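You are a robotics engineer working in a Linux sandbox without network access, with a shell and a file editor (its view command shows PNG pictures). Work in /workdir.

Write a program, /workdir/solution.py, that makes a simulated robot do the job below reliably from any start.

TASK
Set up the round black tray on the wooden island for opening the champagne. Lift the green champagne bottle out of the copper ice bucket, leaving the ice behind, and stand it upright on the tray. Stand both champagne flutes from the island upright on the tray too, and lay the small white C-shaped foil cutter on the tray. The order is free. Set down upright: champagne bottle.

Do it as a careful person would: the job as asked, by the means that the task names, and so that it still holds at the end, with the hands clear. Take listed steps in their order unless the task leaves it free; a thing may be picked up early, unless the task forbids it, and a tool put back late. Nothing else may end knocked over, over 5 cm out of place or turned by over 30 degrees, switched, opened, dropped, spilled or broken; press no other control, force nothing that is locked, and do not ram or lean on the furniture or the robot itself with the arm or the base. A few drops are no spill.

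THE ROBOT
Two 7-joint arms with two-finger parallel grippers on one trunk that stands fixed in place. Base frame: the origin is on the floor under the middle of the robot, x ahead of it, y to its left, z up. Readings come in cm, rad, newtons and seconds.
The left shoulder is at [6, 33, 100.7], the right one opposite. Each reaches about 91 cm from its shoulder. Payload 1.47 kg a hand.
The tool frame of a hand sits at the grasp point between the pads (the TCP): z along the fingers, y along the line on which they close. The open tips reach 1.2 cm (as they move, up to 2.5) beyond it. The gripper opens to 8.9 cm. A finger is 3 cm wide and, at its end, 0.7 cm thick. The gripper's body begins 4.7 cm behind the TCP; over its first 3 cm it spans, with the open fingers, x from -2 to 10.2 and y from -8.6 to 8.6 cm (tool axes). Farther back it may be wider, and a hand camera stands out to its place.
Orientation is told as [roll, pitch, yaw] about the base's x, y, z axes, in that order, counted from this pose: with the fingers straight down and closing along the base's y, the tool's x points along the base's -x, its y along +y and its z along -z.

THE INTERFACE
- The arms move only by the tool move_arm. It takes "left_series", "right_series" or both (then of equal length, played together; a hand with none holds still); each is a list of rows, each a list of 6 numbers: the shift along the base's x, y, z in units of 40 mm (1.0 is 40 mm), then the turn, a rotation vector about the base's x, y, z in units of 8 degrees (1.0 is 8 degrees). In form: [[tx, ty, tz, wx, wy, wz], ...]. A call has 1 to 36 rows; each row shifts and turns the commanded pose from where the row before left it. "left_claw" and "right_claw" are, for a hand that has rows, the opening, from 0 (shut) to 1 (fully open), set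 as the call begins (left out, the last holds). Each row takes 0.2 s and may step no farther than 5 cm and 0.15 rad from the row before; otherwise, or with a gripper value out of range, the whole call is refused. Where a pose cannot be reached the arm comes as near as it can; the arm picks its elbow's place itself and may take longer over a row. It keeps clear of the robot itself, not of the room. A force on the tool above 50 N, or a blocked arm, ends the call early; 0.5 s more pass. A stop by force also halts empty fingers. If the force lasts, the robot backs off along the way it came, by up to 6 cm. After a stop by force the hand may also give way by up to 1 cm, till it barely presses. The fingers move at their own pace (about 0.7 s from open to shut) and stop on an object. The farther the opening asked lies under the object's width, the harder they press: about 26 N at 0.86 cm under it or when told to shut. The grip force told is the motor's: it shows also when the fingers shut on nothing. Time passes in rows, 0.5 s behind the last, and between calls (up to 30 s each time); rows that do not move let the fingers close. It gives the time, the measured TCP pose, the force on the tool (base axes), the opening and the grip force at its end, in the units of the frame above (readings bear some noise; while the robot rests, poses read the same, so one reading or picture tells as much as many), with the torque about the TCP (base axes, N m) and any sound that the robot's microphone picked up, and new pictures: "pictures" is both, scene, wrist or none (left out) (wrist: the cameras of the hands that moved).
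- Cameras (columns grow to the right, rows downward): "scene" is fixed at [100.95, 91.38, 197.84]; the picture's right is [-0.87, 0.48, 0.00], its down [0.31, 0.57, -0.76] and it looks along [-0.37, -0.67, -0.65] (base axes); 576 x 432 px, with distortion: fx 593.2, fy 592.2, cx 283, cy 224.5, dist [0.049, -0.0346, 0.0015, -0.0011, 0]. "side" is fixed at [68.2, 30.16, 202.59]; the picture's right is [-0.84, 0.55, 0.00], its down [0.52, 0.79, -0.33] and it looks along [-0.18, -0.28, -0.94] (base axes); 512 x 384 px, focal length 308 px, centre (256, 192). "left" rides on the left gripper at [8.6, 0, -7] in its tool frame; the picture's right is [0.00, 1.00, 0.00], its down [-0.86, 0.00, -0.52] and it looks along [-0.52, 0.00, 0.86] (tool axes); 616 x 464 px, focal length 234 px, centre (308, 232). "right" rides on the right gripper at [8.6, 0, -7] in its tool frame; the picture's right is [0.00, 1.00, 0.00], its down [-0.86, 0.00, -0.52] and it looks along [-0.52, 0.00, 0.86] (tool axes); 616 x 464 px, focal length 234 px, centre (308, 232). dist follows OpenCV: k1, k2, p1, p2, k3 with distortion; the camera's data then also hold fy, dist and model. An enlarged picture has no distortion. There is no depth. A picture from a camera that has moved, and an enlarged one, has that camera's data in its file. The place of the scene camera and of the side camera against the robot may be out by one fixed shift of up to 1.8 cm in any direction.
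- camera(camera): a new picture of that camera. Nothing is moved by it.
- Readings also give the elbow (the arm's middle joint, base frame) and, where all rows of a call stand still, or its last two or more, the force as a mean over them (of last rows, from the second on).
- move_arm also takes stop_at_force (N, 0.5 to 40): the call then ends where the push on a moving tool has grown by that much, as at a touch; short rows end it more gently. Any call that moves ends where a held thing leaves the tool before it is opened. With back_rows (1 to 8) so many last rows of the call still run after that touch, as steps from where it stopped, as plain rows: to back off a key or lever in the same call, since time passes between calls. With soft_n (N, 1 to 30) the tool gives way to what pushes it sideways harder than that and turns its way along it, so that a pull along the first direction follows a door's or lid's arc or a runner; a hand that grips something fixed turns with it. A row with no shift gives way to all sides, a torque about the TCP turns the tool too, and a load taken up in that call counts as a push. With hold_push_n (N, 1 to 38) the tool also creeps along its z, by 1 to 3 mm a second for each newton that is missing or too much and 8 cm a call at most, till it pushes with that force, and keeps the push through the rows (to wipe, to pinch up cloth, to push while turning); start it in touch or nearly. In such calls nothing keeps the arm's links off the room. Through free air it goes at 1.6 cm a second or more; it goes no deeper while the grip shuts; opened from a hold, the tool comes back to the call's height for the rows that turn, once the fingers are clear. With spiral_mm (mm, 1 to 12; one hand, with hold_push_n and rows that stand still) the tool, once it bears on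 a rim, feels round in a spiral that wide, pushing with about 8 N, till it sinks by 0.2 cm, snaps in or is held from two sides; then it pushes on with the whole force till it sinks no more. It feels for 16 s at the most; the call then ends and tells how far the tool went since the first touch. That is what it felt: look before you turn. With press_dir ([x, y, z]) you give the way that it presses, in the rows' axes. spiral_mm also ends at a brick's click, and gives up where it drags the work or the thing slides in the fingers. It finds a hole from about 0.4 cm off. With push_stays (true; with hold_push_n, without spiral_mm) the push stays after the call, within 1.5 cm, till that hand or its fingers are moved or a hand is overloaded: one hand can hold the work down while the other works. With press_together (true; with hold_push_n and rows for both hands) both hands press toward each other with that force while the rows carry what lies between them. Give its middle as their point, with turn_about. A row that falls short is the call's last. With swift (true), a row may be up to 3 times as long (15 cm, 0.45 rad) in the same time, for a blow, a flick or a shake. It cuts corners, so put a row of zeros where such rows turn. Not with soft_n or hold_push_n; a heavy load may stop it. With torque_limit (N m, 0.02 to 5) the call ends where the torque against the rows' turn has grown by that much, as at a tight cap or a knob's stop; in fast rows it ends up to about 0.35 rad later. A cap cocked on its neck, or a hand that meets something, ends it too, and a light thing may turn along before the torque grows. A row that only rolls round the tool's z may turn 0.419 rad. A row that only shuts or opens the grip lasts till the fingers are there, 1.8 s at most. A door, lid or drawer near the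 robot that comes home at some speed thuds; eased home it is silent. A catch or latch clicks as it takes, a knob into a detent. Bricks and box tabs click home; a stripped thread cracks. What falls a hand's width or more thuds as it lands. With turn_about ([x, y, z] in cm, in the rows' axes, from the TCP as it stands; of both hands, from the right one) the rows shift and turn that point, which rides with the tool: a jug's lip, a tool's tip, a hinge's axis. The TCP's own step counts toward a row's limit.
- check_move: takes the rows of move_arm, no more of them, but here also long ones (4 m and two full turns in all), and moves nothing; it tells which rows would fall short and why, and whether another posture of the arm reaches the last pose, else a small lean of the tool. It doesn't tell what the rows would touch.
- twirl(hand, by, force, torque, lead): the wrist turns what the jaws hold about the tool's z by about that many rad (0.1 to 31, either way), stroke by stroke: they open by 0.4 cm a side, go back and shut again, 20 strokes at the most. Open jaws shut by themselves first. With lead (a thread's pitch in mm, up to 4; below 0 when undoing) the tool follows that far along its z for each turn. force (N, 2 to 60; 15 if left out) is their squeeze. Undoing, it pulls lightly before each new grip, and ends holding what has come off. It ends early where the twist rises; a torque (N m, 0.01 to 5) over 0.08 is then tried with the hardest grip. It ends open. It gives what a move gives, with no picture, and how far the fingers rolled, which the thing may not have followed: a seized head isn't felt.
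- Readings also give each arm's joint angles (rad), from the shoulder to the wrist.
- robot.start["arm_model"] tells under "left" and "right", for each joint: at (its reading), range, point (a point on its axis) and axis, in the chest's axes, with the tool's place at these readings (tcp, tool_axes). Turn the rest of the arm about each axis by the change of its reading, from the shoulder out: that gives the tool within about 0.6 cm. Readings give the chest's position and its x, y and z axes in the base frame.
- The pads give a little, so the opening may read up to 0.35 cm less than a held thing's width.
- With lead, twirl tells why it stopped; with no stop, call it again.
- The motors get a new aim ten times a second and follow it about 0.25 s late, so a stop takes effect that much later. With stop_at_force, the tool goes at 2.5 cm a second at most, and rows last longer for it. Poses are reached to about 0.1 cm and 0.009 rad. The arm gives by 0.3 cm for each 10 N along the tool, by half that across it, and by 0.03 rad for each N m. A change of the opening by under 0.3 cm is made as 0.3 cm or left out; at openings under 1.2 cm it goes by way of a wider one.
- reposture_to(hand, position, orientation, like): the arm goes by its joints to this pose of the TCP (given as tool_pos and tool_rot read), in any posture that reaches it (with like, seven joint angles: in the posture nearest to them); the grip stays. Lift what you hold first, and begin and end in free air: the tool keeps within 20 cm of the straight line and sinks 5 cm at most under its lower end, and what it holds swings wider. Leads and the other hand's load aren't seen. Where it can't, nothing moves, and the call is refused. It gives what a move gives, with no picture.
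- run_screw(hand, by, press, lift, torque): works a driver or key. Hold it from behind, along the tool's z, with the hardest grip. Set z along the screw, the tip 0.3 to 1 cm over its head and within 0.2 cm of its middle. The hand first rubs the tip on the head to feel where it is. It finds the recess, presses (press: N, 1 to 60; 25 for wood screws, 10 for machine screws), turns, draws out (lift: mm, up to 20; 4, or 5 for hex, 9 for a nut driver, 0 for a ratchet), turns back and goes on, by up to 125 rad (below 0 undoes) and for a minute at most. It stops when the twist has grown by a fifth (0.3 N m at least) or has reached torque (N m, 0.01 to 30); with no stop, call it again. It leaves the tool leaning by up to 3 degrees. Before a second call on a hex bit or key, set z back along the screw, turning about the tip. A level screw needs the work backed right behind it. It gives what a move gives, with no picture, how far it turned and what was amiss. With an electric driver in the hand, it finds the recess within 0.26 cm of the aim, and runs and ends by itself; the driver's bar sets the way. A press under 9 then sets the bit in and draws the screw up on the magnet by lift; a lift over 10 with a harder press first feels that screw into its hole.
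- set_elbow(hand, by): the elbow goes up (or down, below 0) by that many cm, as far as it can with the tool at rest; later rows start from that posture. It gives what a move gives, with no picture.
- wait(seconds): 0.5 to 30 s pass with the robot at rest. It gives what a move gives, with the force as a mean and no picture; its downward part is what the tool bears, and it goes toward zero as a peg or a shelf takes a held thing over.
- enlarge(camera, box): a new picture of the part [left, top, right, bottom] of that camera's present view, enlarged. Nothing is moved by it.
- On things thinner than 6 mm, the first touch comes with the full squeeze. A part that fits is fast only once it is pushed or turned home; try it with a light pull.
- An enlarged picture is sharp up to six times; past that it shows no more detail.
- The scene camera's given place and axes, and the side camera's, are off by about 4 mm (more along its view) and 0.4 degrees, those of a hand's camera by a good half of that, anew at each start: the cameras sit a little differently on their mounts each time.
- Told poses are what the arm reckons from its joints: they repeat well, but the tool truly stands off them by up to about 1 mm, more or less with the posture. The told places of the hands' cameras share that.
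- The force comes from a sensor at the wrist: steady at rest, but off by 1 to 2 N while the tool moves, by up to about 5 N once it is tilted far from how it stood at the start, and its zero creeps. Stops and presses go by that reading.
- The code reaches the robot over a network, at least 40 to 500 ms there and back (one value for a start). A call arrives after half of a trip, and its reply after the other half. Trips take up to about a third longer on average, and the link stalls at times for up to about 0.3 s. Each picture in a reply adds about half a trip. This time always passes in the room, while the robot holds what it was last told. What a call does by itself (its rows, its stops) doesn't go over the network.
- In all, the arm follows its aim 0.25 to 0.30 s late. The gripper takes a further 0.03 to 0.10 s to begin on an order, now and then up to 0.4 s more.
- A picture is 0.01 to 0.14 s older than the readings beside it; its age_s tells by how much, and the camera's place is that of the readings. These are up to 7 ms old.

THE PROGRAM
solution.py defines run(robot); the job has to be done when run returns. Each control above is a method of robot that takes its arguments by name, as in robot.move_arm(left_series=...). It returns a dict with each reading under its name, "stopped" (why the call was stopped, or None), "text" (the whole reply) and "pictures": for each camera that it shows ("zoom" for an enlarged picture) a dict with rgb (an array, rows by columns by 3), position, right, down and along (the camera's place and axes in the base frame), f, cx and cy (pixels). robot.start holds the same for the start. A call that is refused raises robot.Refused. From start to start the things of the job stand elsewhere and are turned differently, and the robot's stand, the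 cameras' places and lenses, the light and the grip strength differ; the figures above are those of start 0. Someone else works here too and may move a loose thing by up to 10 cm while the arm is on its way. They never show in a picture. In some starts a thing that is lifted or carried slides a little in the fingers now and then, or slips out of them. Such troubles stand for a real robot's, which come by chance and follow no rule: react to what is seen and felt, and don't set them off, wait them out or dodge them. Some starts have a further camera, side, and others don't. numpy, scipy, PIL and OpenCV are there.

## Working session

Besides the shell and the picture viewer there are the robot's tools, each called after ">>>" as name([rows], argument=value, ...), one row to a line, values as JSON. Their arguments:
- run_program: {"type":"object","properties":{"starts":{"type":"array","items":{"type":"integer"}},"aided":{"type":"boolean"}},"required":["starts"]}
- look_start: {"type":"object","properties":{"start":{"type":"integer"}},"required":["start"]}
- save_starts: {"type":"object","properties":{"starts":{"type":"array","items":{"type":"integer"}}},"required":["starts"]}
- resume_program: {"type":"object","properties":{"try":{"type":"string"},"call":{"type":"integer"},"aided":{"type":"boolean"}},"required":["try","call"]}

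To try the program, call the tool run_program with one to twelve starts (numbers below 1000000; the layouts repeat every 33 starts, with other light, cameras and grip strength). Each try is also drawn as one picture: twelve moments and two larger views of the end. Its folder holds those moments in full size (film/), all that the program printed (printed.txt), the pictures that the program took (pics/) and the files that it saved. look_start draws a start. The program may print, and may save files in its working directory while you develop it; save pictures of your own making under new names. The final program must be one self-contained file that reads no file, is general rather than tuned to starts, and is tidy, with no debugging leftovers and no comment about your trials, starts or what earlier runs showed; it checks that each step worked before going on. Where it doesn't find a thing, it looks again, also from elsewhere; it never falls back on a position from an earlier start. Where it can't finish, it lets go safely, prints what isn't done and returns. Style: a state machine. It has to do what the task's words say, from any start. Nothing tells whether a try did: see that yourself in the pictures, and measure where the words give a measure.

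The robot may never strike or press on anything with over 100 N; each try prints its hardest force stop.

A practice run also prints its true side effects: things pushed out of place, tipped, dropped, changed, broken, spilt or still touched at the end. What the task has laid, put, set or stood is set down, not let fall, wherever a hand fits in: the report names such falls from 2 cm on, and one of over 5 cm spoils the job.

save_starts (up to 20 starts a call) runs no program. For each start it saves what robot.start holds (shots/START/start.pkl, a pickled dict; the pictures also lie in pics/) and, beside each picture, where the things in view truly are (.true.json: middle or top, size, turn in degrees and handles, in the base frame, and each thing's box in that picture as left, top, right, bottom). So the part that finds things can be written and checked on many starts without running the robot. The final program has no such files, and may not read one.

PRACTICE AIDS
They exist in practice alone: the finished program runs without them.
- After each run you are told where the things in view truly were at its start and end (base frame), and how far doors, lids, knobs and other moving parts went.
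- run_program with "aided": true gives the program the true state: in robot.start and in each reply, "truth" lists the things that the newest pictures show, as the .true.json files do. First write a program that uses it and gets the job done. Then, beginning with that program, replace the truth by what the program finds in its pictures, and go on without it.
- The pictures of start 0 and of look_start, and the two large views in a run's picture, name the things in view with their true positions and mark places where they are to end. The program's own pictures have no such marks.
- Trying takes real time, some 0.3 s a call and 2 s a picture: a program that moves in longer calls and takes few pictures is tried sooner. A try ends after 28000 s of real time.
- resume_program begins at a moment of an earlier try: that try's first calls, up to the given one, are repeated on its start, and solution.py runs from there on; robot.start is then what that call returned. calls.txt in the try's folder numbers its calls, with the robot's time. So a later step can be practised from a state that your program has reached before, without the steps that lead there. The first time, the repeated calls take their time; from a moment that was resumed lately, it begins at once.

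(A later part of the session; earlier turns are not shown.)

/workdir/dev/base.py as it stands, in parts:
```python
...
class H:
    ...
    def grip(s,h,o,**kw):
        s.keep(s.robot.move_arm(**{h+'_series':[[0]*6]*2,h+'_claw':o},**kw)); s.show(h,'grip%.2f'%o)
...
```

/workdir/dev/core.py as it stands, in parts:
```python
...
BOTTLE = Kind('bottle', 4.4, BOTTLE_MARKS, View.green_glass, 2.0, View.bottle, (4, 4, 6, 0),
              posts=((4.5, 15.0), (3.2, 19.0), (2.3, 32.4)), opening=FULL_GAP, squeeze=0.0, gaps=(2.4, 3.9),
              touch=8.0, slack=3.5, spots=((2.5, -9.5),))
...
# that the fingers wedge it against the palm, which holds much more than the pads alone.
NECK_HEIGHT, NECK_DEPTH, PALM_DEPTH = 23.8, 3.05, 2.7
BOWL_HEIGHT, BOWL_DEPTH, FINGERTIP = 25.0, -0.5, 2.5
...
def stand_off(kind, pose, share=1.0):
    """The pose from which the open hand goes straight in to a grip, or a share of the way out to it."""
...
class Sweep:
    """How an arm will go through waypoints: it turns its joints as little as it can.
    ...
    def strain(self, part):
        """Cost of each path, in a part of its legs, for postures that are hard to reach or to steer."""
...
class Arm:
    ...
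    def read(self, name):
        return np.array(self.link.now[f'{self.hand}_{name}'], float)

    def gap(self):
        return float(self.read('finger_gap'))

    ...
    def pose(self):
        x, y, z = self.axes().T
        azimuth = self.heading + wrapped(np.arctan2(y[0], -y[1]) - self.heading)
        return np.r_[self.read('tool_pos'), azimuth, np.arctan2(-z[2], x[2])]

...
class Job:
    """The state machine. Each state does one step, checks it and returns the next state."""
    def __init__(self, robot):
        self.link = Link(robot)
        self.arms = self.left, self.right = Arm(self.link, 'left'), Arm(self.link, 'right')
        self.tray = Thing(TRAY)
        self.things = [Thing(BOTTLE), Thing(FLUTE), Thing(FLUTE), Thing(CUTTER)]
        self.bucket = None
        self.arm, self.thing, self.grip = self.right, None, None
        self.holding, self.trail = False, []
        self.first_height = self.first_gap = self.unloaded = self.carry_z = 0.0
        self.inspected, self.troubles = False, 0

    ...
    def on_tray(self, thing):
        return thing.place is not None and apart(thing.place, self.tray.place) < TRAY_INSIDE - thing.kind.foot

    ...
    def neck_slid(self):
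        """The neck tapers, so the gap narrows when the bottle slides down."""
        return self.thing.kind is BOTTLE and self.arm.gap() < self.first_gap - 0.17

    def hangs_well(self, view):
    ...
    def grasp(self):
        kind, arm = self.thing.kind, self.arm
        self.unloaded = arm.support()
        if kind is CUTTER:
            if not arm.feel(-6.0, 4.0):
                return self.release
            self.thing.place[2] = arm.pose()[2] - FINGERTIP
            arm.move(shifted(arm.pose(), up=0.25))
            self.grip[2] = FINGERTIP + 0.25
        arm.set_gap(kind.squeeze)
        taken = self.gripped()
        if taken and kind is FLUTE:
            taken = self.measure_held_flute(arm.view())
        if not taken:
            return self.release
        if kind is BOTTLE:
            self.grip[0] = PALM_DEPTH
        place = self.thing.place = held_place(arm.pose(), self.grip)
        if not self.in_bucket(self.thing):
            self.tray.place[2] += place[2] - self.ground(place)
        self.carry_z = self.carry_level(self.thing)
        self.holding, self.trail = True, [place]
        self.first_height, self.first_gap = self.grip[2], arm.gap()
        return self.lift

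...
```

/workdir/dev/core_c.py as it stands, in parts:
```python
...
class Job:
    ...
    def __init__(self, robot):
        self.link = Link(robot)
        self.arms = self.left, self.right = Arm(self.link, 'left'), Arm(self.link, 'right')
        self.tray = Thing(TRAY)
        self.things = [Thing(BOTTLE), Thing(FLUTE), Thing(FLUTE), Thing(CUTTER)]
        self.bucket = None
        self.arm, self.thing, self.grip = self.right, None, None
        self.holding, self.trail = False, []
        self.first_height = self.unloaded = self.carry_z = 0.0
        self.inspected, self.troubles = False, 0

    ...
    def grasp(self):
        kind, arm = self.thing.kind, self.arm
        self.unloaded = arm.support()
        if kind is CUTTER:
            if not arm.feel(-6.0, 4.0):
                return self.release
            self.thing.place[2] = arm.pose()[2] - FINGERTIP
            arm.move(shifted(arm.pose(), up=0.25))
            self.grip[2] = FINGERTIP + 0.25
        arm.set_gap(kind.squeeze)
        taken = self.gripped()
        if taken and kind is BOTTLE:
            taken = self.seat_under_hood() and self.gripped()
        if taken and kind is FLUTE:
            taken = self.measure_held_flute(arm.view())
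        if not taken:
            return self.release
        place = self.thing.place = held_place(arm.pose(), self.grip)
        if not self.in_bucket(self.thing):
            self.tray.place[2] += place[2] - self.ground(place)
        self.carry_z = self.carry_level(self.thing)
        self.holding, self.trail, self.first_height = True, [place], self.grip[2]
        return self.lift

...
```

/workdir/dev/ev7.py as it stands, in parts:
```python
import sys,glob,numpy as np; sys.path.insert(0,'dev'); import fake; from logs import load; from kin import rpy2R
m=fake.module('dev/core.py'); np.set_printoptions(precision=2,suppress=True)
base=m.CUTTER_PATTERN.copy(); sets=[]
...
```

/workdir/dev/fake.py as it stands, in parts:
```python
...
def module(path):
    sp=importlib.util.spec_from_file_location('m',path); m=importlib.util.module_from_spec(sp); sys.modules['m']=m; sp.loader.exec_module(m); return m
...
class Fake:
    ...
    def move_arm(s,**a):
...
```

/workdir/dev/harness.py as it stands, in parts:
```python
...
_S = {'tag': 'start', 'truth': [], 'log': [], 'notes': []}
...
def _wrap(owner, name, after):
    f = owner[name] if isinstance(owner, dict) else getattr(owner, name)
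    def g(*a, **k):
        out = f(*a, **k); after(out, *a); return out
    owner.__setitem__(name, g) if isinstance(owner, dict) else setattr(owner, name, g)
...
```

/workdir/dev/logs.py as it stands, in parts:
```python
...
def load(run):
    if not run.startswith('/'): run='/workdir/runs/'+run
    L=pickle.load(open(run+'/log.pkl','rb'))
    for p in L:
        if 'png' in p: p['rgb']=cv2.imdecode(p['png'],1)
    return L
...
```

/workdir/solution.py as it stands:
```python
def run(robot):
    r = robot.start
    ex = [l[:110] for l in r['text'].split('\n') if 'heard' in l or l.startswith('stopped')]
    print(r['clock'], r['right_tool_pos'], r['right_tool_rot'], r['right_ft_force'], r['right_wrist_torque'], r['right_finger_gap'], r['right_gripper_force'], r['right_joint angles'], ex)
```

```bash
cd /workdir; cp dev/core.py dev/core_e.py; python3 - <<'EOF'
p='dev/core.py'; s=open(p).read()
def rep(a,b):
    global s
    assert s.count(a)==1,(s.count(a),a)
    s=s.replace(a,b)
rep("NECK_HEIGHT, NECK_DEPTH, PALM_DEPTH = 23.8, 3.05, 2.7","NECK_HEIGHT, NECK_DEPTH, PALM_DEPTH, GAP_NEAR_HOOD = 22.3, 2.85, 2.5, 2.9")
rep("gaps=(2.4, 3.9)","gaps=(2.4, 4.5)")
rep('''        """The neck tapers, so the gap narrows when the bottle slides down."""
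        return self.thing.kind is BOTTLE and self.arm.gap() < self.first_gap - 0.17
''','''        """The neck tapers, so a narrow gap tells that the bottle has slid down."""
        return self.thing.kind is BOTTLE and self.arm.gap() < GAP_NEAR_HOOD
''')
rep("self.first_height = self.first_gap = self.unloaded","self.first_height = self.unloaded")
rep('''        self.holding, self.trail = True, [place]
        self.first_height, self.first_gap = self.grip[2], arm.gap()
''','''        self.holding, self.trail, self.first_height = True, [place], self.grip[2]
''')
open(p,'w').write(s)
EOF
cat > dev/only_bottle.py <<'EOF'

_choose = Job.choose
def choose(self):
    return self.finish if self.on_tray(self.things[0]) else _choose(self)
Job.choose = choose
_H = []
def _height(o, s, v):
    t = [t for t in _S['truth'] if t['name'] == 'champagne bottle']
    if t: _H.append('%.1f/%.2f/t%d' % (s.arm.pose()[2] - t[0]['foot_top_z'][0], s.arm.gap(), t[0]['tilt']))
_wrap(Job, 'hangs_well', _height)
_wrap(Arm, 'set_gap', lambda o, a, g: g == 0 and _H.append('| z%.1f g%.2f N%.0f:' % (a.pose()[2] - 97, o, a.read('gripper_force'))))
_run2 = run
def run(robot):
    _run2(robot); print(' '.join(_H))
EOF
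cat dev/core.py dev/harness.py dev/only_bottle.py > solution.py
```

```text
(no output)
```

>>> run_program(starts=[114,21,32,3,23,102,11,7,10,17], aided=true)

```text
start 114: the program ran to its end; ended at 79 s after 48 calls; force stops 0; side effects: none; picture: runs/036_start114/film.png
truly, at the start (base frame, cm): champagne bottle middle [42.1, -54.0, 112.0], turned 90.0 degrees; round tray middle [54.0, -15.0, 89.2], turned 90.0 degrees; foil cutter middle [33.7, 8.6, 88.6], turned 50.0 degrees; champagne flute middle [64.3, 22.7, 102.3], turned -133.0 degrees; champagne flute middle [78.9, 16.9, 102.3], turned -40.0 degrees; right bucket ring handle middle [43.1, -42.2, 103.3], turned to 0.1 degrees (shut 0.0, open 150.0); foil hood middle [42.6, -53.9, 127.3], turned 90.0 degrees; foil cutter jaw middle [35.7, 6.4, 88.6], turned to -0.0 degrees (shut 0.0, open 22.0); ice cube middle [41.1, -47.8, 94.8], turned -168.0 degrees; ice cube middle [37.9, -50.1, 94.8], turned -168.0 degrees; ice cube middle [45.4, -48.7, 94.4], turned 155.0 degrees
truly, at the end (base frame, cm): champagne bottle middle [49.3, -23.5, 103.4], turned 87.0 degrees; round tray middle [54.0, -15.0, 89.2], turned 90.0 degrees; foil cutter middle [33.7, 8.6, 88.6], turned 50.0 degrees; champagne flute middle [64.3, 22.7, 102.3], turned -133.0 degrees; champagne flute middle [78.9, 16.9, 102.3], turned -40.0 degrees; foil hood middle [49.7, -23.4, 118.7], turned 87.0 degrees; right bucket ring handle middle [43.1, -42.2, 103.3], turned to 0.1 degrees (shut 0.0, open 150.0); ice cube middle [45.4, -48.7, 94.4], turned 155.0 degrees; ice cube middle [41.1, -47.8, 94.8], turned -169.0 degrees; ice cube middle [37.9, -50.1, 94.8], turned -169.0 degrees; copper ice bucket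 middle [42.2, -54.3, 99.3], turned 86.0 degrees; ice cube middle [43.9, -52.4, 90.5], turned 127.0 degrees; ice cube middle [44.0, -55.3, 94.8], turned -176.0 degrees; ice cube middle [48.3, -55.5, 93.7], turned 80.0 degrees; fringed hand towel middle [66.2, -49.3, 89.3], its own corners [[76.3, -65.5, 88.2], [75.8, -65.6, 88.6], [74.9, -64.7, 89.4], [75.0, -64.8, 89.8]], 15% lying open; ice cube middle [40.5, -56.8, 94.8], turned -171.0 degrees
truly, parts that move: right bucket ring handle turns from 0 (shut) to 150 (open) degrees: 0.1 at the start, 0.1 to 0.1 on the way, 0.1 at the end; foil cutter jaw turns from 0 (shut) to 22 (open) degrees: -0 at the start, -0 to -0 on the way, -0 at the end
['Trouble in release: the right hand fell short', 'Not seen on the tray: flute, flute, foil cutter'] recover bottle release->choose
| z22.7 g3.28 N28: 22.8/3.33/t1 22.7/3.33/t1 22.7/3.33/t1 22.8/3.33/t1 22.8/3.33/t1 22.8/3.33/t1

start 21: the program ran to its end; ended at 80 s after 50 calls; force stops 0; side effects: none; picture: runs/036_start21/film.png
truly, at the start (base frame, cm): champagne bottle middle [62.1, -39.0, 112.0], turned 90.0 degrees; round tray middle [74.0, 0.0, 89.2], turned 90.0 degrees; foil cutter middle [53.4, 23.5, 88.6], turned -80.0 degrees; champagne flute middle [60.8, 34.7, 102.3], turned 102.0 degrees; champagne flute middle [73.4, 36.3, 102.3], turned 45.0 degrees; right bucket ring handle middle [63.0, -27.2, 103.3], turned to 0.1 degrees (shut 0.0, open 150.0); foil hood middle [62.6, -38.9, 127.3], turned 90.0 degrees; ice cube middle [61.0, -32.8, 94.8], turned -169.0 degrees; ice cube middle [56.0, -39.1, 93.6], turned 99.0 degrees; copper ice bucket middle [62.2, -39.3, 99.3], turned 86.0 degrees
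truly, at the end (base frame, cm): champagne bottle middle [71.6, -9.7, 103.4], turned 85.0 degrees; round tray middle [74.0, 0.0, 89.2], turned 90.0 degrees; foil cutter middle [53.4, 23.5, 88.6], turned -80.0 degrees; champagne flute middle [60.8, 34.7, 102.3], turned 102.0 degrees; champagne flute middle [73.4, 36.3, 102.3], turned 45.0 degrees; foil hood middle [72.1, -9.7, 118.7], turned 85.0 degrees; right bucket ring handle middle [63.0, -27.2, 103.3], turned to 0.1 degrees (shut 0.0, open 150.0); ice cube middle [61.1, -32.8, 94.8], turned -168.0 degrees; ice cube middle [65.4, -33.7, 94.4], turned 155.0 degrees; ice cube middle [57.9, -35.1, 94.8], turned -168.0 degrees; ice cube middle [62.9, -33.6, 90.5], turned 127.0 degrees; copper ice bucket middle [62.2, -39.3, 99.3], turned 86.0 degrees; ice cube middle [66.7, -35.3, 90.5], turned 127.0 degrees; ice cube middle [60.3, -38.3, 94.8], turned -167.0 degrees; ice cube middle [59.5, -35.1, 90.5], turned 127.0 degrees; ice cube middle [64.4, -40.0, 94.8], turned -171.0 degrees
truly, parts that move: right bucket ring handle turns from 0 (shut) to 150 (open) degrees: 0.1 at the start, 0.1 to 0.1 on the way, 0.1 at the end; left bucket ring handle turns from 0 (shut) to 150 (open) degrees: -0.1 at the start, -0.1 to -0.1 on the way, -0.1 at the end
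['Not seen on the tray: flute, flute, foil cutter'] 
| z22.3 g3.54 N28: 22.5/3.47/t2 22.5/3.47/t2 22.5/3.43/t1 22.5/3.43/t1 22.5/3.43/t1 22.6/3.43/t1

start 32: the program ran to its end; ended at 73 s after 43 calls; force stops 0; side effects: none; picture: runs/036_start32/film.png
truly, at the start (base frame, cm): champagne bottle middle [57.1, -34.0, 112.0], turned 90.0 degrees; round tray middle [69.0, 5.0, 89.2], turned 90.0 degrees; foil cutter middle [50.7, 40.4, 88.6], turned -115.0 degrees; champagne flute middle [48.9, 29.8, 102.3], turned -44.0 degrees; champagne flute middle [71.0, 30.5, 102.3], turned -146.0 degrees; right bucket ring handle middle [58.0, -22.2, 103.3], turned to 0.1 degrees (shut 0.0, open 150.0); foil hood middle [57.6, -33.9, 127.3], turned 90.0 degrees; ice cube middle [56.0, -27.8, 94.8], turned -169.0 degrees
truly, at the end (base frame, cm): champagne bottle middle [67.4, -4.8, 103.4], turned 79.0 degrees; round tray middle [69.0, 5.0, 89.2], turned 90.0 degrees; foil cutter middle [50.7, 40.4, 88.6], turned -115.0 degrees; champagne flute middle [48.9, 29.8, 102.3], turned -44.0 degrees; champagne flute middle [71.0, 30.5, 102.3], turned -146.0 degrees; foil hood middle [67.9, -4.8, 118.7], turned 79.0 degrees; right bucket ring handle middle [58.0, -22.2, 103.3], turned to 0.1 degrees (shut 0.0, open 150.0); ice cube middle [56.1, -27.8, 94.8], turned -169.0 degrees; ice cube middle [60.4, -28.7, 94.4], turned 155.0 degrees; ice cube middle [52.9, -30.1, 94.8], turned -169.0 degrees; ice cube middle [57.9, -28.6, 90.5], turned 127.0 degrees; copper ice bucket middle [57.2, -34.3, 99.3], turned 86.0 degrees; ice cube middle [61.7, -30.3, 90.5], turned 127.0 degrees; ice cube middle [55.3, -33.3, 94.8], turned -172.0 degrees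; ice cube middle [54.5, -30.1, 90.5], turned 127.0 degrees; ice cube middle [58.9, -32.4, 90.5], turned 127.0 degrees
truly, parts that move: right bucket ring handle turns from 0 (shut) to 150 (open) degrees: 0.1 at the start, 0.1 to 0.1 on the way, 0.1 at the end; left bucket ring handle turns from 0 (shut) to 150 (open) degrees: -0.1 at the start, -0.1 to -0.1 on the way, -0.1 at the end
['Not seen on the tray: flute, flute, foil cutter'] 
| z22.6 g3.36 N28: 22.7/3.36/t1 22.7/3.36/t0 22.7/3.36/t0 22.6/3.36/t0 22.8/3.36/t0 22.7/3.36/t0

start 3: the program ran to its end; ended at 92 s after 54 calls; force stops 0; side effects: none; picture: runs/036_start3/film.png
truly, at the start (base frame, cm): champagne bottle middle [57.0, -44.0, 112.0], turned 90.0 degrees; round tray middle [69.0, -5.0, 89.2], turned 90.0 degrees; foil cutter middle [60.8, 31.2, 88.6], turned -84.0 degrees; champagne flute middle [59.2, 21.2, 102.3], turned -85.0 degrees; champagne flute middle [76.0, 25.8, 102.3], turned -118.0 degrees; right bucket ring handle middle [58.0, -32.2, 103.3], turned to 0.1 degrees (shut 0.0, open 150.0); foil hood middle [57.6, -43.9, 127.3], turned 90.0 degrees; ice cube middle [56.0, -37.8, 94.8], turned -169.0 degrees; copper ice bucket middle [57.2, -44.3, 99.3], turned 86.0 degrees; foil cutter jaw middle [57.8, 31.3, 88.6], turned to -0.0 degrees (shut 0.0, open 22.0); ice cube middle [51.0, -44.1, 93.6], turned 99.0 degrees; ice cube middle [60.4, -38.7, 94.4], turned 155.0 degrees
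truly, at the end (base frame, cm): champagne bottle middle [66.7, -14.1, 103.4], turned 83.0 degrees; round tray middle [69.0, -5.0, 89.2], turned 90.0 degrees; foil cutter middle [60.8, 31.2, 88.6], turned -84.0 degrees; champagne flute middle [59.2, 21.2, 102.3], turned -85.0 degrees; champagne flute middle [76.0, 25.8, 102.3], turned -118.0 degrees; foil hood middle [67.1, -14.0, 118.7], turned 83.0 degrees; right bucket ring handle middle [58.0, -32.2, 103.3], turned to 0.1 degrees (shut 0.0, open 150.0); ice cube middle [56.1, -37.8, 94.8], turned -169.0 degrees; ice cube middle [60.4, -38.7, 94.4], turned 155.0 degrees; ice cube middle [52.9, -40.1, 94.8], turned -169.0 degrees; ice cube middle [57.9, -38.6, 90.5], turned 127.0 degrees; copper ice bucket middle [57.2, -44.3, 99.3], turned 86.0 degrees; ice cube middle [55.3, -43.3, 94.8], turned -172.0 degrees; ice cube middle [54.5, -40.1, 90.5], turned 127.0 degrees; ice cube middle [59.1, -45.3, 94.8], turned -176.0 degrees; ice cube middle [51.0, -44.1, 93.6], turned 99.0 degrees
truly, parts that move: right bucket ring handle turns from 0 (shut) to 150 (open) degrees: 0.1 at the start, 0.1 to 0.1 on the way, 0.1 at the end; foil cutter jaw turns from 0 (shut) to 22 (open) degrees: -0 at the start, -0 to -0 on the way, -0 at the end; left bucket ring handle turns from 0 (shut) to 150 (open) degrees: -0.1 at the start, -0.1 to -0.1 on the way, -0.1 at the end
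['Not seen on the tray: flute, flute, foil cutter'] 
| z22.2 g3.82 N28: 22.3/3.82/t1 22.3/3.71/t1 22.3/3.67/t1 22.4/3.63/t1 22.3/3.59/t1 22.3/3.59/t1

start 23: the program ran to its end; ended at 82 s after 51 calls; force stops 0; side effects: none; picture: runs/036_start23/film.png
truly, at the start (base frame, cm): champagne bottle middle [37.1, -49.0, 112.0], turned 90.0 degrees; round tray middle [49.0, -10.0, 89.2], turned 90.0 degrees; foil cutter middle [27.4, -2.4, 88.6], turned 79.0 degrees; champagne flute middle [32.7, 17.8, 102.3], turned -158.0 degrees; champagne flute middle [75.2, 14.4, 102.3], turned 67.0 degrees; right bucket ring handle middle [38.1, -37.2, 103.3], turned to 0.1 degrees (shut 0.0, open 150.0); foil hood middle [37.6, -48.9, 127.3], turned 90.0 degrees; foil cutter jaw middle [30.3, -3.4, 88.6], turned to -0.0 degrees (shut 0.0, open 22.0); ice cube middle [32.9, -45.1, 94.8], turned -168.0 degrees; copper ice bucket middle [37.2, -49.3, 99.3], turned 86.0 degrees; ice cube middle [31.0, -49.1, 93.6], turned 99.0 degrees
truly, at the end (base frame, cm): champagne bottle middle [43.5, -18.1, 103.4], turned 104.0 degrees; round tray middle [49.0, -10.0, 89.2], turned 90.0 degrees; foil cutter middle [27.4, -2.4, 88.6], turned 79.0 degrees; champagne flute middle [32.7, 17.8, 102.3], turned -158.0 degrees; champagne flute middle [75.2, 14.4, 102.3], turned 67.0 degrees; foil hood middle [44.0, -17.9, 118.7], turned 104.0 degrees; right bucket ring handle middle [38.1, -37.2, 103.3], turned to 0.1 degrees (shut 0.0, open 150.0); foil cutter jaw middle [30.3, -3.4, 88.6], turned to -0.0 degrees (shut 0.0, open 22.0); ice cube middle [32.9, -45.1, 94.8], turned -168.0 degrees; copper ice bucket middle [37.2, -49.3, 99.3], turned 86.0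 degrees; ice cube middle [31.0, -49.1, 93.6], turned 99.0 degrees; ice cube middle [41.0, -54.6, 93.7], turned -55.0 degrees; ice cube middle [37.4, -55.7, 94.9], turned 125.0 degrees
truly, parts that move: right bucket ring handle turns from 0 (shut) to 150 (open) degrees: 0.1 at the start, 0.1 to 0.1 on the way, 0.1 at the end; foil cutter jaw turns from 0 (shut) to 22 (open) degrees: -0 at the start, -0 to -0 on the way, -0 at the end
['Not seen on the tray: flute, flute, foil cutter'] 
| z22.7 g3.72 N16: 22.9/3.63/t0 23.0/3.69/t0 23.0/3.69/t0 23.1/3.63/t1 23.1/3.63/t1 23.0/3.63/t1

start 102: the program ran to its end; ended at 96 s after 56 calls; force stops 0; side effects: none; picture: runs/036_start102/film.png
truly, at the start (base frame, cm): champagne bottle middle [57.1, -44.0, 112.0], turned 90.0 degrees; round tray middle [69.0, -5.0, 89.2], turned 90.0 degrees; foil cutter middle [60.8, 31.2, 88.6], turned -84.0 degrees; champagne flute middle [59.2, 21.2, 102.3], turned -85.0 degrees; champagne flute middle [76.0, 25.8, 102.3], turned -118.0 degrees; right bucket ring handle middle [58.1, -32.2, 103.3], turned to 0.1 degrees (shut 0.0, open 150.0); foil hood middle [57.6, -43.9, 127.3], turned 90.0 degrees; ice cube middle [52.9, -40.1, 94.8], turned -168.0 degrees; ice cube middle [56.1, -37.8, 94.8], turned -168.0 degrees; copper ice bucket middle [57.2, -44.3, 99.3], turned 86.0 degrees
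truly, at the end (base frame, cm): champagne bottle middle [66.5, -13.9, 103.4], turned 88.0 degrees; round tray middle [69.0, -5.0, 89.2], turned 90.0 degrees; foil cutter middle [60.8, 31.2, 88.6], turned -84.0 degrees; champagne flute middle [59.2, 21.2, 102.3], turned -85.0 degrees; champagne flute middle [76.0, 25.8, 102.3], turned -118.0 degrees; foil hood middle [67.0, -13.9, 118.7], turned 88.0 degrees; right bucket ring handle middle [58.1, -32.2, 103.3], turned to 0.1 degrees (shut 0.0, open 150.0); ice cube middle [56.1, -37.8, 94.8], turned -168.0 degrees; ice cube middle [52.9, -40.0, 94.8], turned -168.0 degrees; copper ice bucket middle [57.2, -44.3, 99.3], turned 86.0 degrees; ice cube middle [55.5, -43.2, 94.8], turned -168.0 degrees; ice cube middle [59.5, -44.9, 94.8], turned -172.0 degrees; ice cube middle [51.0, -44.1, 93.6], turned 99.0 degrees; ice cube middle [55.9, -46.8, 94.8], turned -169.0 degrees; ice cube middle [52.1, -47.7, 94.8], turned -170.0 degrees; ice cube middle [61.1, -49.5, 93.7], turned -56.0 degrees
truly, parts that move: right bucket ring handle turns from 0 (shut) to 150 (open) degrees: 0.1 at the start, 0.1 to 0.1 on the way, 0.1 at the end; left bucket ring handle turns from 0 (shut) to 150 (open) degrees: -0.1 at the start, -0.1 to -0.1 on the way, -0.1 at the end
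['Not seen on the tray: flute, flute, foil cutter'] 
| z22.5 g3.39 N20: 22.5/3.39/t1 22.6/3.39/t1 22.5/3.39/t1 22.6/3.39/t1 22.5/3.39/t1 22.5/3.39/t1

start 11: the program ran to its end; ended at 118 s after 71 calls; force stops 0; side effects: none; picture: runs/036_start11/film.png
truly, at the start (base frame, cm): champagne bottle middle [37.1, -59.0, 112.0], turned 90.0 degrees; round tray middle [49.0, -20.0, 89.2], turned 90.0 degrees; foil cutter middle [33.9, 2.3, 88.6], turned -102.0 degrees; champagne flute middle [31.6, 16.9, 102.3], turned -99.0 degrees; champagne flute middle [70.5, 15.2, 102.3], turned -36.0 degrees; right bucket ring handle middle [38.0, -47.2, 103.3], turned to 0.1 degrees (shut 0.0, open 150.0); foil hood middle [37.6, -58.9, 127.3], turned 90.0 degrees; foil cutter jaw middle [31.1, 3.4, 88.6], turned to -0.0 degrees (shut 0.0, open 22.0); copper ice bucket middle [37.2, -59.3, 99.3], turned 86.0 degrees
truly, at the end (base frame, cm): champagne bottle middle [42.5, -27.6, 103.4], turned 145.0 degrees; round tray middle [49.0, -20.0, 89.2], turned 90.0 degrees; foil cutter middle [33.9, 2.3, 88.6], turned -102.0 degrees; champagne flute middle [31.6, 16.9, 102.3], turned -99.0 degrees; champagne flute middle [70.5, 15.2, 102.3], turned -36.0 degrees; foil hood middle [42.7, -27.1, 118.7], turned 145.0 degrees; right bucket ring handle middle [38.0, -47.2, 103.3], turned to 0.1 degrees (shut 0.0, open 150.0); foil cutter jaw middle [31.1, 3.4, 88.6], turned to -0.0 degrees (shut 0.0, open 22.0); copper ice bucket middle [37.2, -59.3, 99.3], turned 86.0 degrees; ice cube middle [31.0, -59.1, 93.6], turned 100.0 degrees; ice cube middle [43.6, -60.2, 93.7], turned 80.0 degrees
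truly, parts that move: right bucket ring handle turns from 0 (shut) to 150 (open) degrees: 0.1 at the start, 0.1 to 0.1 on the way, 0.1 at the end; foil cutter jaw turns from 0 (shut) to 22 (open) degrees: -0 at the start, -0 to -0 on the way, -0 at the end
['Not seen on the tray: flute, flute, foil cutter'] bottle put_back
| z22.5 g3.52 N28: 23.0/3.28/t1 | z22.5 g3.45 N28: 22.5/3.41/t0 22.5/3.41/t0 22.7/3.35/t1 22.6/3.35/t1 22.6/3.35/t1 22.6/3.35/t1

start 7: the program ran to its end; ended at 74 s after 44 calls; force stops 0; side effects: none; picture: runs/036_start7/film.png
truly, at the start (base frame, cm): champagne bottle middle [52.1, -39.0, 112.0], turned 90.0 degrees; round tray middle [64.0, 0.0, 89.2], turned 90.0 degrees; foil cutter middle [42.9, 29.6, 88.6], turned -84.0 degrees; champagne flute middle [57.4, 25.8, 102.3], turned 113.0 degrees; champagne flute middle [77.2, 31.5, 102.3], turned 141.0 degrees; right bucket ring handle middle [53.1, -27.2, 103.3], turned to 0.1 degrees (shut 0.0, open 150.0); foil hood middle [52.6, -38.9, 127.3], turned 90.0 degrees; foil cutter jaw middle [39.9, 29.7, 88.5], turned to -0.0 degrees (shut 0.0, open 22.0)
truly, at the end (base frame, cm): champagne bottle middle [59.1, -8.3, 103.4], turned 116.0 degrees; round tray middle [64.0, 0.0, 89.2], turned 90.0 degrees; foil cutter middle [42.9, 29.6, 88.6], turned -84.0 degrees; champagne flute middle [57.4, 25.8, 102.3], turned 113.0 degrees; champagne flute middle [77.2, 31.5, 102.3], turned 141.0 degrees; foil hood middle [59.5, -8.0, 118.7], turned 116.0 degrees; right bucket ring handle middle [53.1, -27.2, 103.3], turned to 0.1 degrees (shut 0.0, open 150.0); copper ice bucket middle [52.2, -39.3, 99.3], turned 86.0 degrees; ice cube middle [46.0,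 -39.1, 93.6], turned 99.0 degrees; ice cube middle [56.1, -44.3, 93.7], turned -59.0 degrees; fringed hand towel middle [76.2, -34.3, 89.3], its own corners [[86.3, -50.5, 88.2], [85.8, -50.5, 88.6], [84.9, -49.7, 89.4], [85.0, -49.8, 89.8]], 15% lying open
truly, parts that move: right bucket ring handle turns from 0 (shut) to 150 (open) degrees: 0.1 at the start, 0.1 to 0.1 on the way, 0.1 at the end; foil cutter jaw turns from 0 (shut) to 22 (open) degrees: -0 at the start, -0 to -0 on the way, -0 at the end; left bucket ring handle turns from 0 (shut) to 150 (open) degrees: -0.1 at the start, -0.1 to -0.1 on the way, -0.1 at the end; right island drawer slides from 0 (shut) to 330 (open) mm: 0 at the start, 0 to 0 on the way, 0 at the end
['Not seen on the tray: flute, flute, foil cutter'] 
| z22.2 g3.72 N27: 22.5/3.67/t2 22.6/3.67/t2 22.6/3.67/t2 22.5/3.67/t2 22.5/3.67/t2 22.6/3.65/t3

start 10: the program ran to its end; ended at 86 s after 51 calls; force stops 0; side effects: none; picture: runs/036_start10/film.png
truly, at the start (base frame, cm): champagne bottle middle [52.1, -44.0, 112.0], turned 90.0 degrees; round tray middle [64.0, -5.0, 89.2], turned 90.0 degrees; foil cutter middle [56.4, 21.7, 88.6], turned 137.0 degrees; champagne flute middle [57.3, 31.7, 102.3], turned -129.0 degrees; champagne flute middle [89.8, 16.4, 102.3], turned -109.0 degrees; right bucket ring handle middle [53.0, -32.2, 103.3], turned to 0.1 degrees (shut 0.0, open 150.0); foil hood middle [52.6, -43.9, 127.3], turned 90.0 degrees; ice cube middle [51.0, -37.8, 94.8], turned -169.0 degrees; ice cube middle [47.9, -40.1, 94.8], turned -169.0 degrees; copper ice bucket middle [52.2, -44.3, 99.3], turned 86.0 degrees; ice cube middle [55.4, -38.7, 94.4], turned 155.0 degrees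; ice cube middle [46.0, -44.1, 93.6], turned 99.0 degrees; foil cutter jaw middle [58.7, 23.6, 88.6], turned to -0.0 degrees (shut 0.0, open 22.0)
truly, at the end (base frame, cm): champagne bottle middle [60.7, -14.1, 103.4], turned 124.0 degrees; round tray middle [64.0, -5.0, 89.2], turned 90.0 degrees; foil cutter middle [56.4, 21.7, 88.6], turned 137.0 degrees; champagne flute middle [57.3, 31.7, 102.3], turned -129.0 degrees; champagne flute middle [89.8, 16.4, 102.3], turned -109.0 degrees; foil hood middle [61.0, -13.7, 118.7], turned 124.0 degrees; right bucket ring handle middle [53.0, -32.2, 103.3], turned to 0.1 degrees (shut 0.0, open 150.0); ice cube middle [51.0, -37.8, 94.8], turned -169.0 degrees; ice cube middle [55.4, -38.7, 94.4], turned 155.0 degrees; ice cube middle [47.8, -40.1, 94.8], turned -169.0 degrees; copper ice bucket middle [52.2, -44.3, 99.3], turned 86.0 degrees; ice cube middle [53.9, -42.4, 90.5], turned 127.0 degrees; ice cube middle [46.0, -44.1, 93.6], turned 99.0 degrees; ice cube middle [58.4, -45.4, 93.7], turned 80.0 degrees; ice cube middle [57.1, -44.6, 90.1], turned 42.0 degrees; ice cube middle [47.1, -47.7, 94.8], turned -170.0 degrees
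truly, parts that move: right bucket ring handle turns from 0 (shut) to 150 (open) degrees: 0.1 at the start, 0.1 to 0.1 on the way, 0.1 at the end; foil cutter jaw turns from 0 (shut) to 22 (open) degrees: -0 at the start, -0 to -0 on the way, -0 at the end; left bucket ring handle turns from 0 (shut) to 150 (open) degrees: -0.1 at the start, -0.1 to -0.1 on the way, -0.1 at the end
['Not seen on the tray: flute, flute, foil cutter'] 
| z22.3 g3.61 N28: 22.2/3.61/t0 22.4/3.61/t1 22.4/3.61/t1 22.3/3.56/t0 22.4/3.56/t1 22.3/3.56/t1

start 17: the program ran to its end; ended at 82 s after 43 calls; force stops 0; side effects: none; picture: runs/036_start17/film.png
truly, at the start (base frame, cm): champagne bottle middle [57.1, -34.0, 112.0], turned 90.0 degrees; round tray middle [69.0, 5.0, 89.2], turned 90.0 degrees; foil cutter middle [58.6, 40.6, 88.6], turned -89.0 degrees; champagne flute middle [54.5, 30.5, 102.3], turned -163.0 degrees; champagne flute middle [66.9, 45.0, 102.3], turned -56.0 degrees; right bucket ring handle middle [58.0, -22.2, 103.3], turned to 0.1 degrees (shut 0.0, open 150.0); foil hood middle [57.6, -33.9, 127.3], turned 90.0 degrees; copper ice bucket middle [57.2, -34.3, 99.3], turned 86.0 degrees; ice cube middle [52.1, -37.7, 94.8], turned -170.0 degrees
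truly, at the end (base frame, cm): champagne bottle middle [67.0, -4.9, 103.4], turned 82.0 degrees; round tray middle [69.0, 5.0, 89.2], turned 90.0 degrees; foil cutter middle [58.6, 40.6, 88.6], turned -89.0 degrees; champagne flute middle [54.5, 30.5, 102.3], turned -163.0 degrees; champagne flute middle [66.9, 45.0, 102.3], turned -56.0 degrees; foil hood middle [67.5, -4.9, 118.7], turned 82.0 degrees; right bucket ring handle middle [58.0, -22.2, 103.3], turned to 0.1 degrees (shut 0.0, open 150.0); copper ice bucket middle [57.2, -34.3, 99.3], turned 86.0 degrees; ice cube middle [63.2, -35.5, 93.7], turned 80.0 degrees; ice cube middle [52.0, -37.7, 94.8], turned -170.0 degrees; fringed hand towel middle [81.2, -29.3, 89.3], its own corners [[91.3, -45.6, 88.2], [90.8, -45.6, 88.6], [89.9, -44.8, 89.4], [90.0, -44.8, 89.8]], 15% lying open
truly, parts that move: right bucket ring handle turns from 0 (shut) to 150 (open) degrees: 0.1 at the start, 0.1 to 0.1 on the way, 0.1 at the end; left bucket ring handle turns from 0 (shut) to 150 (open) degrees: -0.1 at the start, -0.1 to -0.1 on the way, -0.1 at the end
['Not seen on the tray: flute, flute, foil cutter'] 
| z22.4 g3.35 N26: 22.5/3.35/t1 22.5/3.35/t0 22.5/3.40/t1 22.5/3.40/t0 22.6/3.40/t0 22.5/3.40/t0
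```

```bash
cd /workdir; sed -n '/STATE bottle carry/,$p' runs/036_start114/debug.txt | grep -v "pic \|FIT\|HANGS" | cut -c1-330; echo; sed -n '/STATE bottle grasp/,/STATE bottle choose/p' runs/036_start11/debug.txt | head -22 | grep -v "pic \|FIT" | cut -c1-260
```

```text
STATE bottle carry
  SPOT [ 51.43 -24.31 111.31  -0.38   0.  ] twist -0.57 [-4.94 -8.49]
  ROUTE hazard 0.2 strain 0.2 agility 0.119 q [-0.56 -0.8   0.56  2.18 -0.84  0.29  1.22] [ 51.76 -43.55 137.39  -0.33   0.    51.65 -25.87 137.39  -0.39   0.    51.43 -24.31 137.39  -0.38   0.  ]
    t=55.9 r p=[48.9, -48.04, 137.45] F=[-2.1, -1.6, -12.2] gap=3.33 g=26.8 q=[-0.26 -0.66 -0.19  2.29 -0.96 -0.07  0.84] el=[ -8. -30. 127.] 
    t=58.3 r p=[51.7, -40.82, 137.36] F=[-1.7, -1.5, -12.9] gap=3.33 g=26.9 q=[-0.5  -0.66  0.12  2.26 -0.95 -0.08  1.02] el=[ -6. -26. 127.] 
    t=60.8 r p=[51.7, -32.49, 137.38] F=[-1.4, -1.1, -12.5] gap=3.33 g=27.7 q=[-0.55 -0.75  0.36  2.24 -0.92  0.11  1.16] el=[ -7. -23. 125.] 
    t=63.2 r p=[51.41, -24.21, 137.51] F=[-1.9, -1.0, -12.7] gap=3.33 g=27.2 q=[-0.53 -0.79  0.55  2.17 -0.88  0.31  1.24] el=[ -8. -22. 125.] 
STATE bottle set_down
    t=68.4 r p=[51.44, -24.19, 115.26] F=[-1.6, -0.8, -12.8] gap=3.33 g=27.3 q=[-1.02 -1.36  0.93  2.64 -1.03 -0.26  1.94] el=[ -5.  -7. 110.] 
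    t=72.6 r p=[51.49, -24.19, 111.15] F=[-1.5, -1.3, -9.8] gap=3.33 g=26.5 q=[-1.06 -1.48  1.04  2.71 -0.92 -0.33  1.99] el=[ -4.  -6. 106.] ["stopped in row 18 (right hand): the force on the tool changed by as much as was asked; the commanded pose now lies on the row's line, as far along as "]
    t=73.8 r p=[51.53, -24.19, 111.14] F=[-0.8, -1.6, -5.3] gap=3.33 g=27.1 q=[-1.06 -1.48  1.04  2.71 -0.92 -0.34  1.98] el=[ -4.  -6. 106.] 
    t=75.0 r p=[51.56, -24.23, 111.11] F=[0.2, -2.0, 2.6] gap=3.33 g=26.8 q=[-1.06 -1.48  1.04  2.71 -0.91 -0.34  1.98] el=[ -4.  -6. 106.] 
STATE bottle release
    t=78.0 r p=[51.59, -24.21, 111.1] F=[-1.6, -1.1, -0.4] gap=8.88 g=0.0 q=[-1.06 -1.47  1.04  2.71 -0.92 -0.33  1.98] el=[ -4.  -6. 106.] 
    t=79.0 r p=[50.94, -24.05, 110.95] F=[-1.6, -1.1, -0.3] gap=8.88 g=0.1 q=[-1.03 -1.48  1.04  2.72 -0.92 -0.32  1.98] el=[ -5.  -6. 106.] ["right hand out of reach, approached as far as the arm can: row 2 (row 2: the arm would meet the robot's body; short by 1.2 cm and 0.0 rad)"]
Trouble in release: the right hand fell short
STATE bottle finish
Not seen on the tray: flute, flute, foil cutter

STATE bottle grasp
    t=53.0 r p=[37.96, -61.62, 119.55] F=[0.0, 0.9, 1.0] gap=3.52 g=27.8 q=[-0.65 -0.73  0.19  2.6  -1.74  0.79  2.  ] el=[ -6. -23. 126.] 
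STATE bottle lift
    t=54.8 r p=[37.98, -61.67, 121.26] F=[0.3, -0.6, -11.9] gap=3.28 g=28.0 q=[-0.64 -0.74  0.18  2.58 -1.73  0.79  1.97] el=[ -6. -23. 126.] 
  HANGS bottle True slide 0.00 err [-0.02  0.03  0.66 -0.    1.  ]
    t=56.4 r p=[37.99, -61.67, 120.94] F=[0.4, 0.0, -12.7] gap=3.28 g=27.9 q=[-0.64 -0.74  0.18  2.58 -1.74  0.79  1.97] el=[ -6. -23. 126.] ["stopped in row 3 (right hand): the force on the tool changed by as much as was asked; the commanded pose now lies on 
STATE bottle put_back
    t=59.5 r p=[38.0, -61.63, 119.65] F=[0.0, 0.3, -7.2] gap=3.28 g=27.4 q=[-0.64 -0.73  0.18  2.6  -1.73  0.79  1.99] el=[ -6. -23. 126.] ["stopped in row 12 (right hand): the force on the tool changed by as much as was asked; the commanded pose now lies on t
    t=60.8 r p=[38.01, -61.62, 119.68] F=[0.3, 0.0, -4.1] gap=3.28 g=27.5 q=[-0.64 -0.73  0.18  2.6  -1.74  0.8   2.  ] el=[ -6. -23. 126.] 
    t=62.1 r p=[38.01, -61.65, 119.66] F=[0.3, -0.8, 2.9] gap=3.28 g=27.8 q=[-0.64 -0.73  0.18  2.6  -1.74  0.8   2.  ] el=[ -6. -23. 126.] 
STATE bottle release
    t=65.0 r p=[37.99, -61.68, 119.66] F=[0.2, 0.0, 0.3] gap=8.88 g=0.0 q=[-0.63 -0.73  0.18  2.6  -1.72  0.79  1.98] el=[ -6. -23. 126.] 
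    t=67.3 r p=[35.04, -51.55, 123.27] F=[0.4, -0.2, 0.1] gap=8.88 g=0.1 q=[-0.47 -1.01  0.35  2.67 -1.35  0.97  1.69] el=[-13. -21. 120.] 
  NOTE bottle release | bottle [ 37.44 -59.2   96.82   0.  ] err [ 0.24  0.   -0.18 -0.    0.  ]
STATE bottle choose
STATE bottle grasp
    t=78.0 r p=[37.34, -61.87, 119.45] F=[0.0, 0.2, 3.0] gap=3.45 g=27.9 q=[-0.86 -0.59  0.52  2.47 -1.46  1.11  1.98] el=[ -0. -22. 128.] 
STATE bottle lift
    t=80.7 r p=[37.35, -61.85, 121.33] F=[0.5, -0.1, -12.5] gap=3.41 g=28.4 q=[-0.85 -0.6   0.51  2.44 -1.45  1.11  1.93] el=[ -0. -22. 127.] 
```

```bash
cd /workdir; tail -4 runs/036_start114/calls.txt; grep -h "out of reach" runs/02[0-9]_*/debug.txt runs/03[0-9]_*/debug.txt | sed 's/F=.*q=/q=/' | cut -c1-260 | head; echo; python3 - <<'EOF'
import re,glob,numpy as np
out=[]
for f in glob.glob('runs/02[4-9]_*/debug.txt')+glob.glob('runs/03*/debug.txt'):
    best=None
    for l in open(f):
        m=re.search(r't=(\S+) ([lr]) .*el=\[([^]]*)\]',l)
        if m:
            e=np.array(m[3].split(),float); d=np.hypot(*e[:2])
            if best is None or d<best[0]: best=(round(d,1),f[5:-10],m[1],m[2],e.tolist())
    if best: out.append(best)
for o in sorted(out)[:12]: print(o)
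EOF
cat > /tmp/pred.py <<'EOF'
import sys,pickle,numpy as np
sys.path.insert(0,'/workdir/dev'); import fake,kin
m=fake.module('/workdir/dev/core.py'); rb=fake.Fake(15); job=m.Job(rb)
rb.q['right']=np.array([-0.53,-0.79,0.55,2.17,-0.88,0.31,1.24]); job.link.now=rb.read(); a=job.right; a.heading=-0.38
p=np.array([[51.43,-24.31,111.31,-0.38,0.]]); s=m.Sweep(a,p,m.stand_off(m.BOTTLE,p))
print(a.pose()); print(s.joints[:,-1,0], s.points[:,-1,0,3], s.strain(np.s_[:]))
EOF
python3 /tmp/pred.py
cat > solution.py <<'EOF'
import numpy as np
def show(r):
    print(r['clock'], r['right_tool_pos'], r['right_ft_force'], r['right_elbow'], r['right_joint angles'], r['stopped'], [l[:150] for l in r['text'].split('\n') if 'reach' in l or 'heard' in l])
def run(robot):
    show(robot.start)
    show(robot.set_elbow(hand='right', by=15))
    d = np.array([-10.5 * np.cos(-0.38), -10.5 * np.sin(-0.38), 4, 0, 0, 0]) / 4 / 7
    show(robot.move_arm(right_series=[d.tolist()] * 7))
EOF
```

```text
45 73.8 s move_arm
46 75.0 s move_arm
47 78.0 s move_arm
48 79.0 s move_arm
    t=244.2 l p=[35.02, 28.11, 135.52] q=[ 0.05 -0.72  0.04  1.71  0.07  1.54 -0.05] el=[ -9.  34. 126.] ['right hand out of reach, approached as far as the arm can: row 4 (row 4: joint 6 at its end (1 is at the shoulder); short by 0.9 cm and 0.105 rad)']
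    t=244.2 r p=[36.43, -29.95, 136.16] q=[-0.87 -0.2   0.58  0.96 -2.79 -1.66  2.93] el=[  7. -30. 130.] ['right hand out of reach, approached as far as the arm can: row 4 (row 4: joint 6 at its end (1 is at the shoulder); short by 0.9 cm and 0.105 rad)']
    t=242.9 l p=[35.06, 28.17, 135.33] q=[-0.1  -0.72  0.09  1.71  0.16  1.56 -0.14] el=[ -9.  31. 126.] ['right hand out of reach, approached as far as the arm can: row 4 (row 4: joint 6 at its end (1 is at the shoulder); short by 0.9 cm and 0.105 rad)']
    t=242.9 r p=[36.46, -29.94, 136.04] q=[-0.8  -0.2   0.54  0.96 -2.83 -1.65  2.94] el=[  7. -30. 130.] ['right hand out of reach, approached as far as the arm can: row 4 (row 4: joint 6 at its end (1 is at the shoulder); short by 0.9 cm and 0.105 rad)']
    t=220.3 l p=[35.03, 28.26, 135.43] q=[ 0.05 -0.72  0.04  1.72  0.07  1.54 -0.05] el=[-10.  34. 126.] ['right hand out of reach, approached as far as the arm can: row 4 (row 4: joint 6 at its end (1 is at the shoulder); short by 0.9 cm and 0.105 rad)']
    t=220.3 r p=[36.53, -29.92, 136.07] q=[-0.81 -0.18  0.56  0.95 -2.83 -1.66  2.96] el=[  7. -30. 130.] ['right hand out of reach, approached as far as the arm can: row 4 (row 4: joint 6 at its end (1 is at the shoulder); short by 0.9 cm and 0.105 rad)']
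    t=1.4 l p=[43.28, 5.41, 128.12] q=[ 0.57  0.46  0.2   0.41 -0.12  2.27 -2.47] el=[ 20.  23. 125.] ['left hand out of reach, approached as far as the arm can: row 4 (row 4: the arm is stretched; short by 3.0 cm and 0.0 rad)']
    t=1.4 r p=[26.95, -24.88, 130.64] q=[ 0.98 -0.51 -0.28  1.42 -0.17  2.21 -2.51] el=[  2. -42. 129.] ['left hand out of reach, approached as far as the arm can: row 4 (row 4: the arm is stretched; short by 3.0 cm and 0.0 rad)']
    t=298.6 l p=[35.09, 28.19, 135.37] q=[ 0.05 -0.72  0.04  1.72  0.07  1.54 -0.06] el=[ -9.  34. 126.] ['right hand out of reach, approached as far as the arm can: row 4 (row 4: joint 6 at its end (1 is at the shoulder); short by 0.9 cm and 0.105 rad)']
    t=298.6 r p=[36.51, -29.9, 136.12] q=[-0.83 -0.19  0.57  0.95 -2.82 -1.66  2.94] el=[  7. -30. 130.] ['right hand out of reach, approached as far as the arm can: row 4 (row 4: joint 6 at its end (1 is at the shoulder); short by 0.9 cm and 0.105 rad)']

(np.float64(4.0), '024_start1', '77.8', 'r', [0.0, -4.0, 105.0])
(np.float64(4.0), '025_start25', '67.2', 'r', [-0.0, -4.0, 104.0])
(np.float64(4.0), '036_start17', '81.5', 'r', [0.0, -4.0, 102.0])
(np.float64(4.0), '036_start32', '73.2', 'r', [-0.0, -4.0, 105.0])
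(np.float64(4.1), '025_start32', '90.0', 'r', [1.0, -4.0, 105.0])
(np.float64(4.1), '028_start105', '86.4', 'r', [-1.0, -4.0, 104.0])
(np.float64(5.1), '024_start15', '89.5', 'r', [-1.0, -5.0, 106.0])
(np.float64(5.1), '025_start17', '77.2', 'r', [-1.0, -5.0, 110.0])
(np.float64(5.1), '025_start24', '66.1', 'r', [-1.0, -5.0, 109.0])
(np.float64(5.1), '028_start101', '69.6', 'r', [-1.0, -5.0, 109.0])
(np.float64(5.1), '028_start103', '69.0', 'r', [-1.0, -5.0, 109.0])
(np.float64(5.1), '028_start104', '70.6', 'r', [-1.0, -5.0, 109.0])
[ 51.17 -23.89 137.75  -0.38  -0.01]
[[-1.05 -1.47  1.05  2.72 -0.87 -0.33  1.93]
 [-0.31 -1.3   0.81  2.81 -0.92  0.3   1.69]] [[ -4.36  -5.66 106.28]
 [-18.79 -20.97 111.99]] [0.62]
```

>>> resume_program(try="036_start114", call=48)

```text
start 114: the program ran to its end; ended at 81 s after 2 calls; force stops 0; side effects: none; picture: runs/037_start114/film.png
truly, at the start (base frame, cm): champagne bottle middle [42.1, -54.0, 112.0], turned 90.0 degrees; round tray middle [54.0, -15.0, 89.2], turned 90.0 degrees; foil cutter middle [33.7, 8.6, 88.6], turned 50.0 degrees; champagne flute middle [64.3, 22.7, 102.3], turned -133.0 degrees; champagne flute middle [78.9, 16.9, 102.3], turned -40.0 degrees; right bucket ring handle middle [43.1, -42.2, 103.3], turned to 0.1 degrees (shut 0.0, open 150.0); foil hood middle [42.6, -53.9, 127.3], turned 90.0 degrees; foil cutter jaw middle [35.7, 6.4, 88.6], turned to -0.0 degrees (shut 0.0, open 22.0); ice cube middle [41.1, -47.8, 94.8], turned -168.0 degrees; ice cube middle [37.9, -50.1, 94.8], turned -168.0 degrees; ice cube middle [45.4, -48.7, 94.4], turned 155.0 degrees
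truly, at the end (base frame, cm): champagne bottle middle [49.3, -23.5, 103.4], turned 87.0 degrees; round tray middle [54.0, -15.0, 89.2], turned 90.0 degrees; foil cutter middle [33.7, 8.6, 88.6], turned 50.0 degrees; champagne flute middle [64.3, 22.7, 102.3], turned -133.0 degrees; champagne flute middle [78.9, 16.9, 102.3], turned -40.0 degrees; foil hood middle [49.7, -23.4, 118.7], turned 87.0 degrees; right bucket ring handle middle [43.1, -42.2, 103.3], turned to 0.1 degrees (shut 0.0, open 150.0); ice cube middle [45.4, -48.7, 94.4], turned 155.0 degrees; ice cube middle [41.1, -47.8, 94.8], turned -169.0 degrees; ice cube middle [37.9, -50.1, 94.8], turned -169.0 degrees; copper ice bucket middle [42.2, -54.3, 99.3], turned 86.0 degrees; ice cube middle [43.9, -52.4, 90.5], turned 127.0 degrees; ice cube middle [44.0, -55.3, 94.8], turned -176.0 degrees; ice cube middle [48.3, -55.5, 93.7], turned 80.0 degrees; fringed hand towel middle [66.2, -49.3, 89.3], its own corners [[76.3, -65.5, 88.2], [75.8, -65.6, 88.6], [74.9, -64.7, 89.4], [75.0, -64.8, 89.8]], 15% lying open; ice cube middle [40.5, -56.8, 94.8], turned -171.0 degrees
truly, parts that move: right bucket ring handle turns from 0 (shut) to 150 (open) degrees: 0.1 at the start, 0.1 to 0.1 on the way, 0.1 at the end; foil cutter jaw turns from 0 (shut) to 22 (open) degrees: -0 at the start, -0 to -0 on the way, -0 at the end
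79.0 [50.97, -24.06, 110.95] [-1.6, -1.1, -0.3] [-5.01, -5.88, 106.0] [-1.031, -1.48, 1.04, 2.724, -0.916, -0.316, 1.977] None ["right hand out of reach, approached as far as the arm can: row 2 (row 2: the arm would meet the robot's body; short by 1.2 cm and 0.0 rad)"]
79.9 [50.98, -24.05, 110.96] [-1.5, -1.1, -0.2] [-5.01, -5.88, 106.0] [-1.031, -1.48, 1.04, 2.723, -0.916, -0.316, 1.977] None ['right hand out of reach, approached as far as the arm can: row 1']
80.7 [50.88, -23.98, 110.96] [-1.6, -1.2, 0.1] [-5.21, -5.9, 106.12] [-1.025, -1.477, 1.04, 2.724, -0.918, -0.311, 1.977] None ["right hand out of reach, approached as far as the arm can: row 1 (row 1: the arm would meet the robot's body; short by 1.5 cm and 0.0 rad)"]
```

```bash
cd /workdir; python3 - <<'EOF'
import json,numpy as np,cv2
ims=[]
for d in ['runs/029_start114','runs/028_start102','runs/025_start21','runs/029_start122']:
    j=json.load(open(d+'/pics/000_scene.json')); im=cv2.imread(d+'/pics/000_scene.png')
    P=np.array(j['position']); M=np.array([j['right'],j['down'],j['along']])
    for x,col in((-20,(255,0,0)),(-15,(0,255,0)),(-10,(0,255,255)),(0,(0,0,255))):
        for z in range(75,135,6):
            c=M@(np.array([x,0,z])-P); cv2.circle(im,(int(j['cx']+j['f']*c[0]/c[2]),int(j['cy']+j['f']*c[1]/c[2])),2,col,-1)
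    ims.append(cv2.resize(im,(576,432)))
cv2.imwrite('dev/post.png',np.vstack([np.hstack(ims[:2]),np.hstack(ims[2:])]))
EOF
```

```text
(no output)
```

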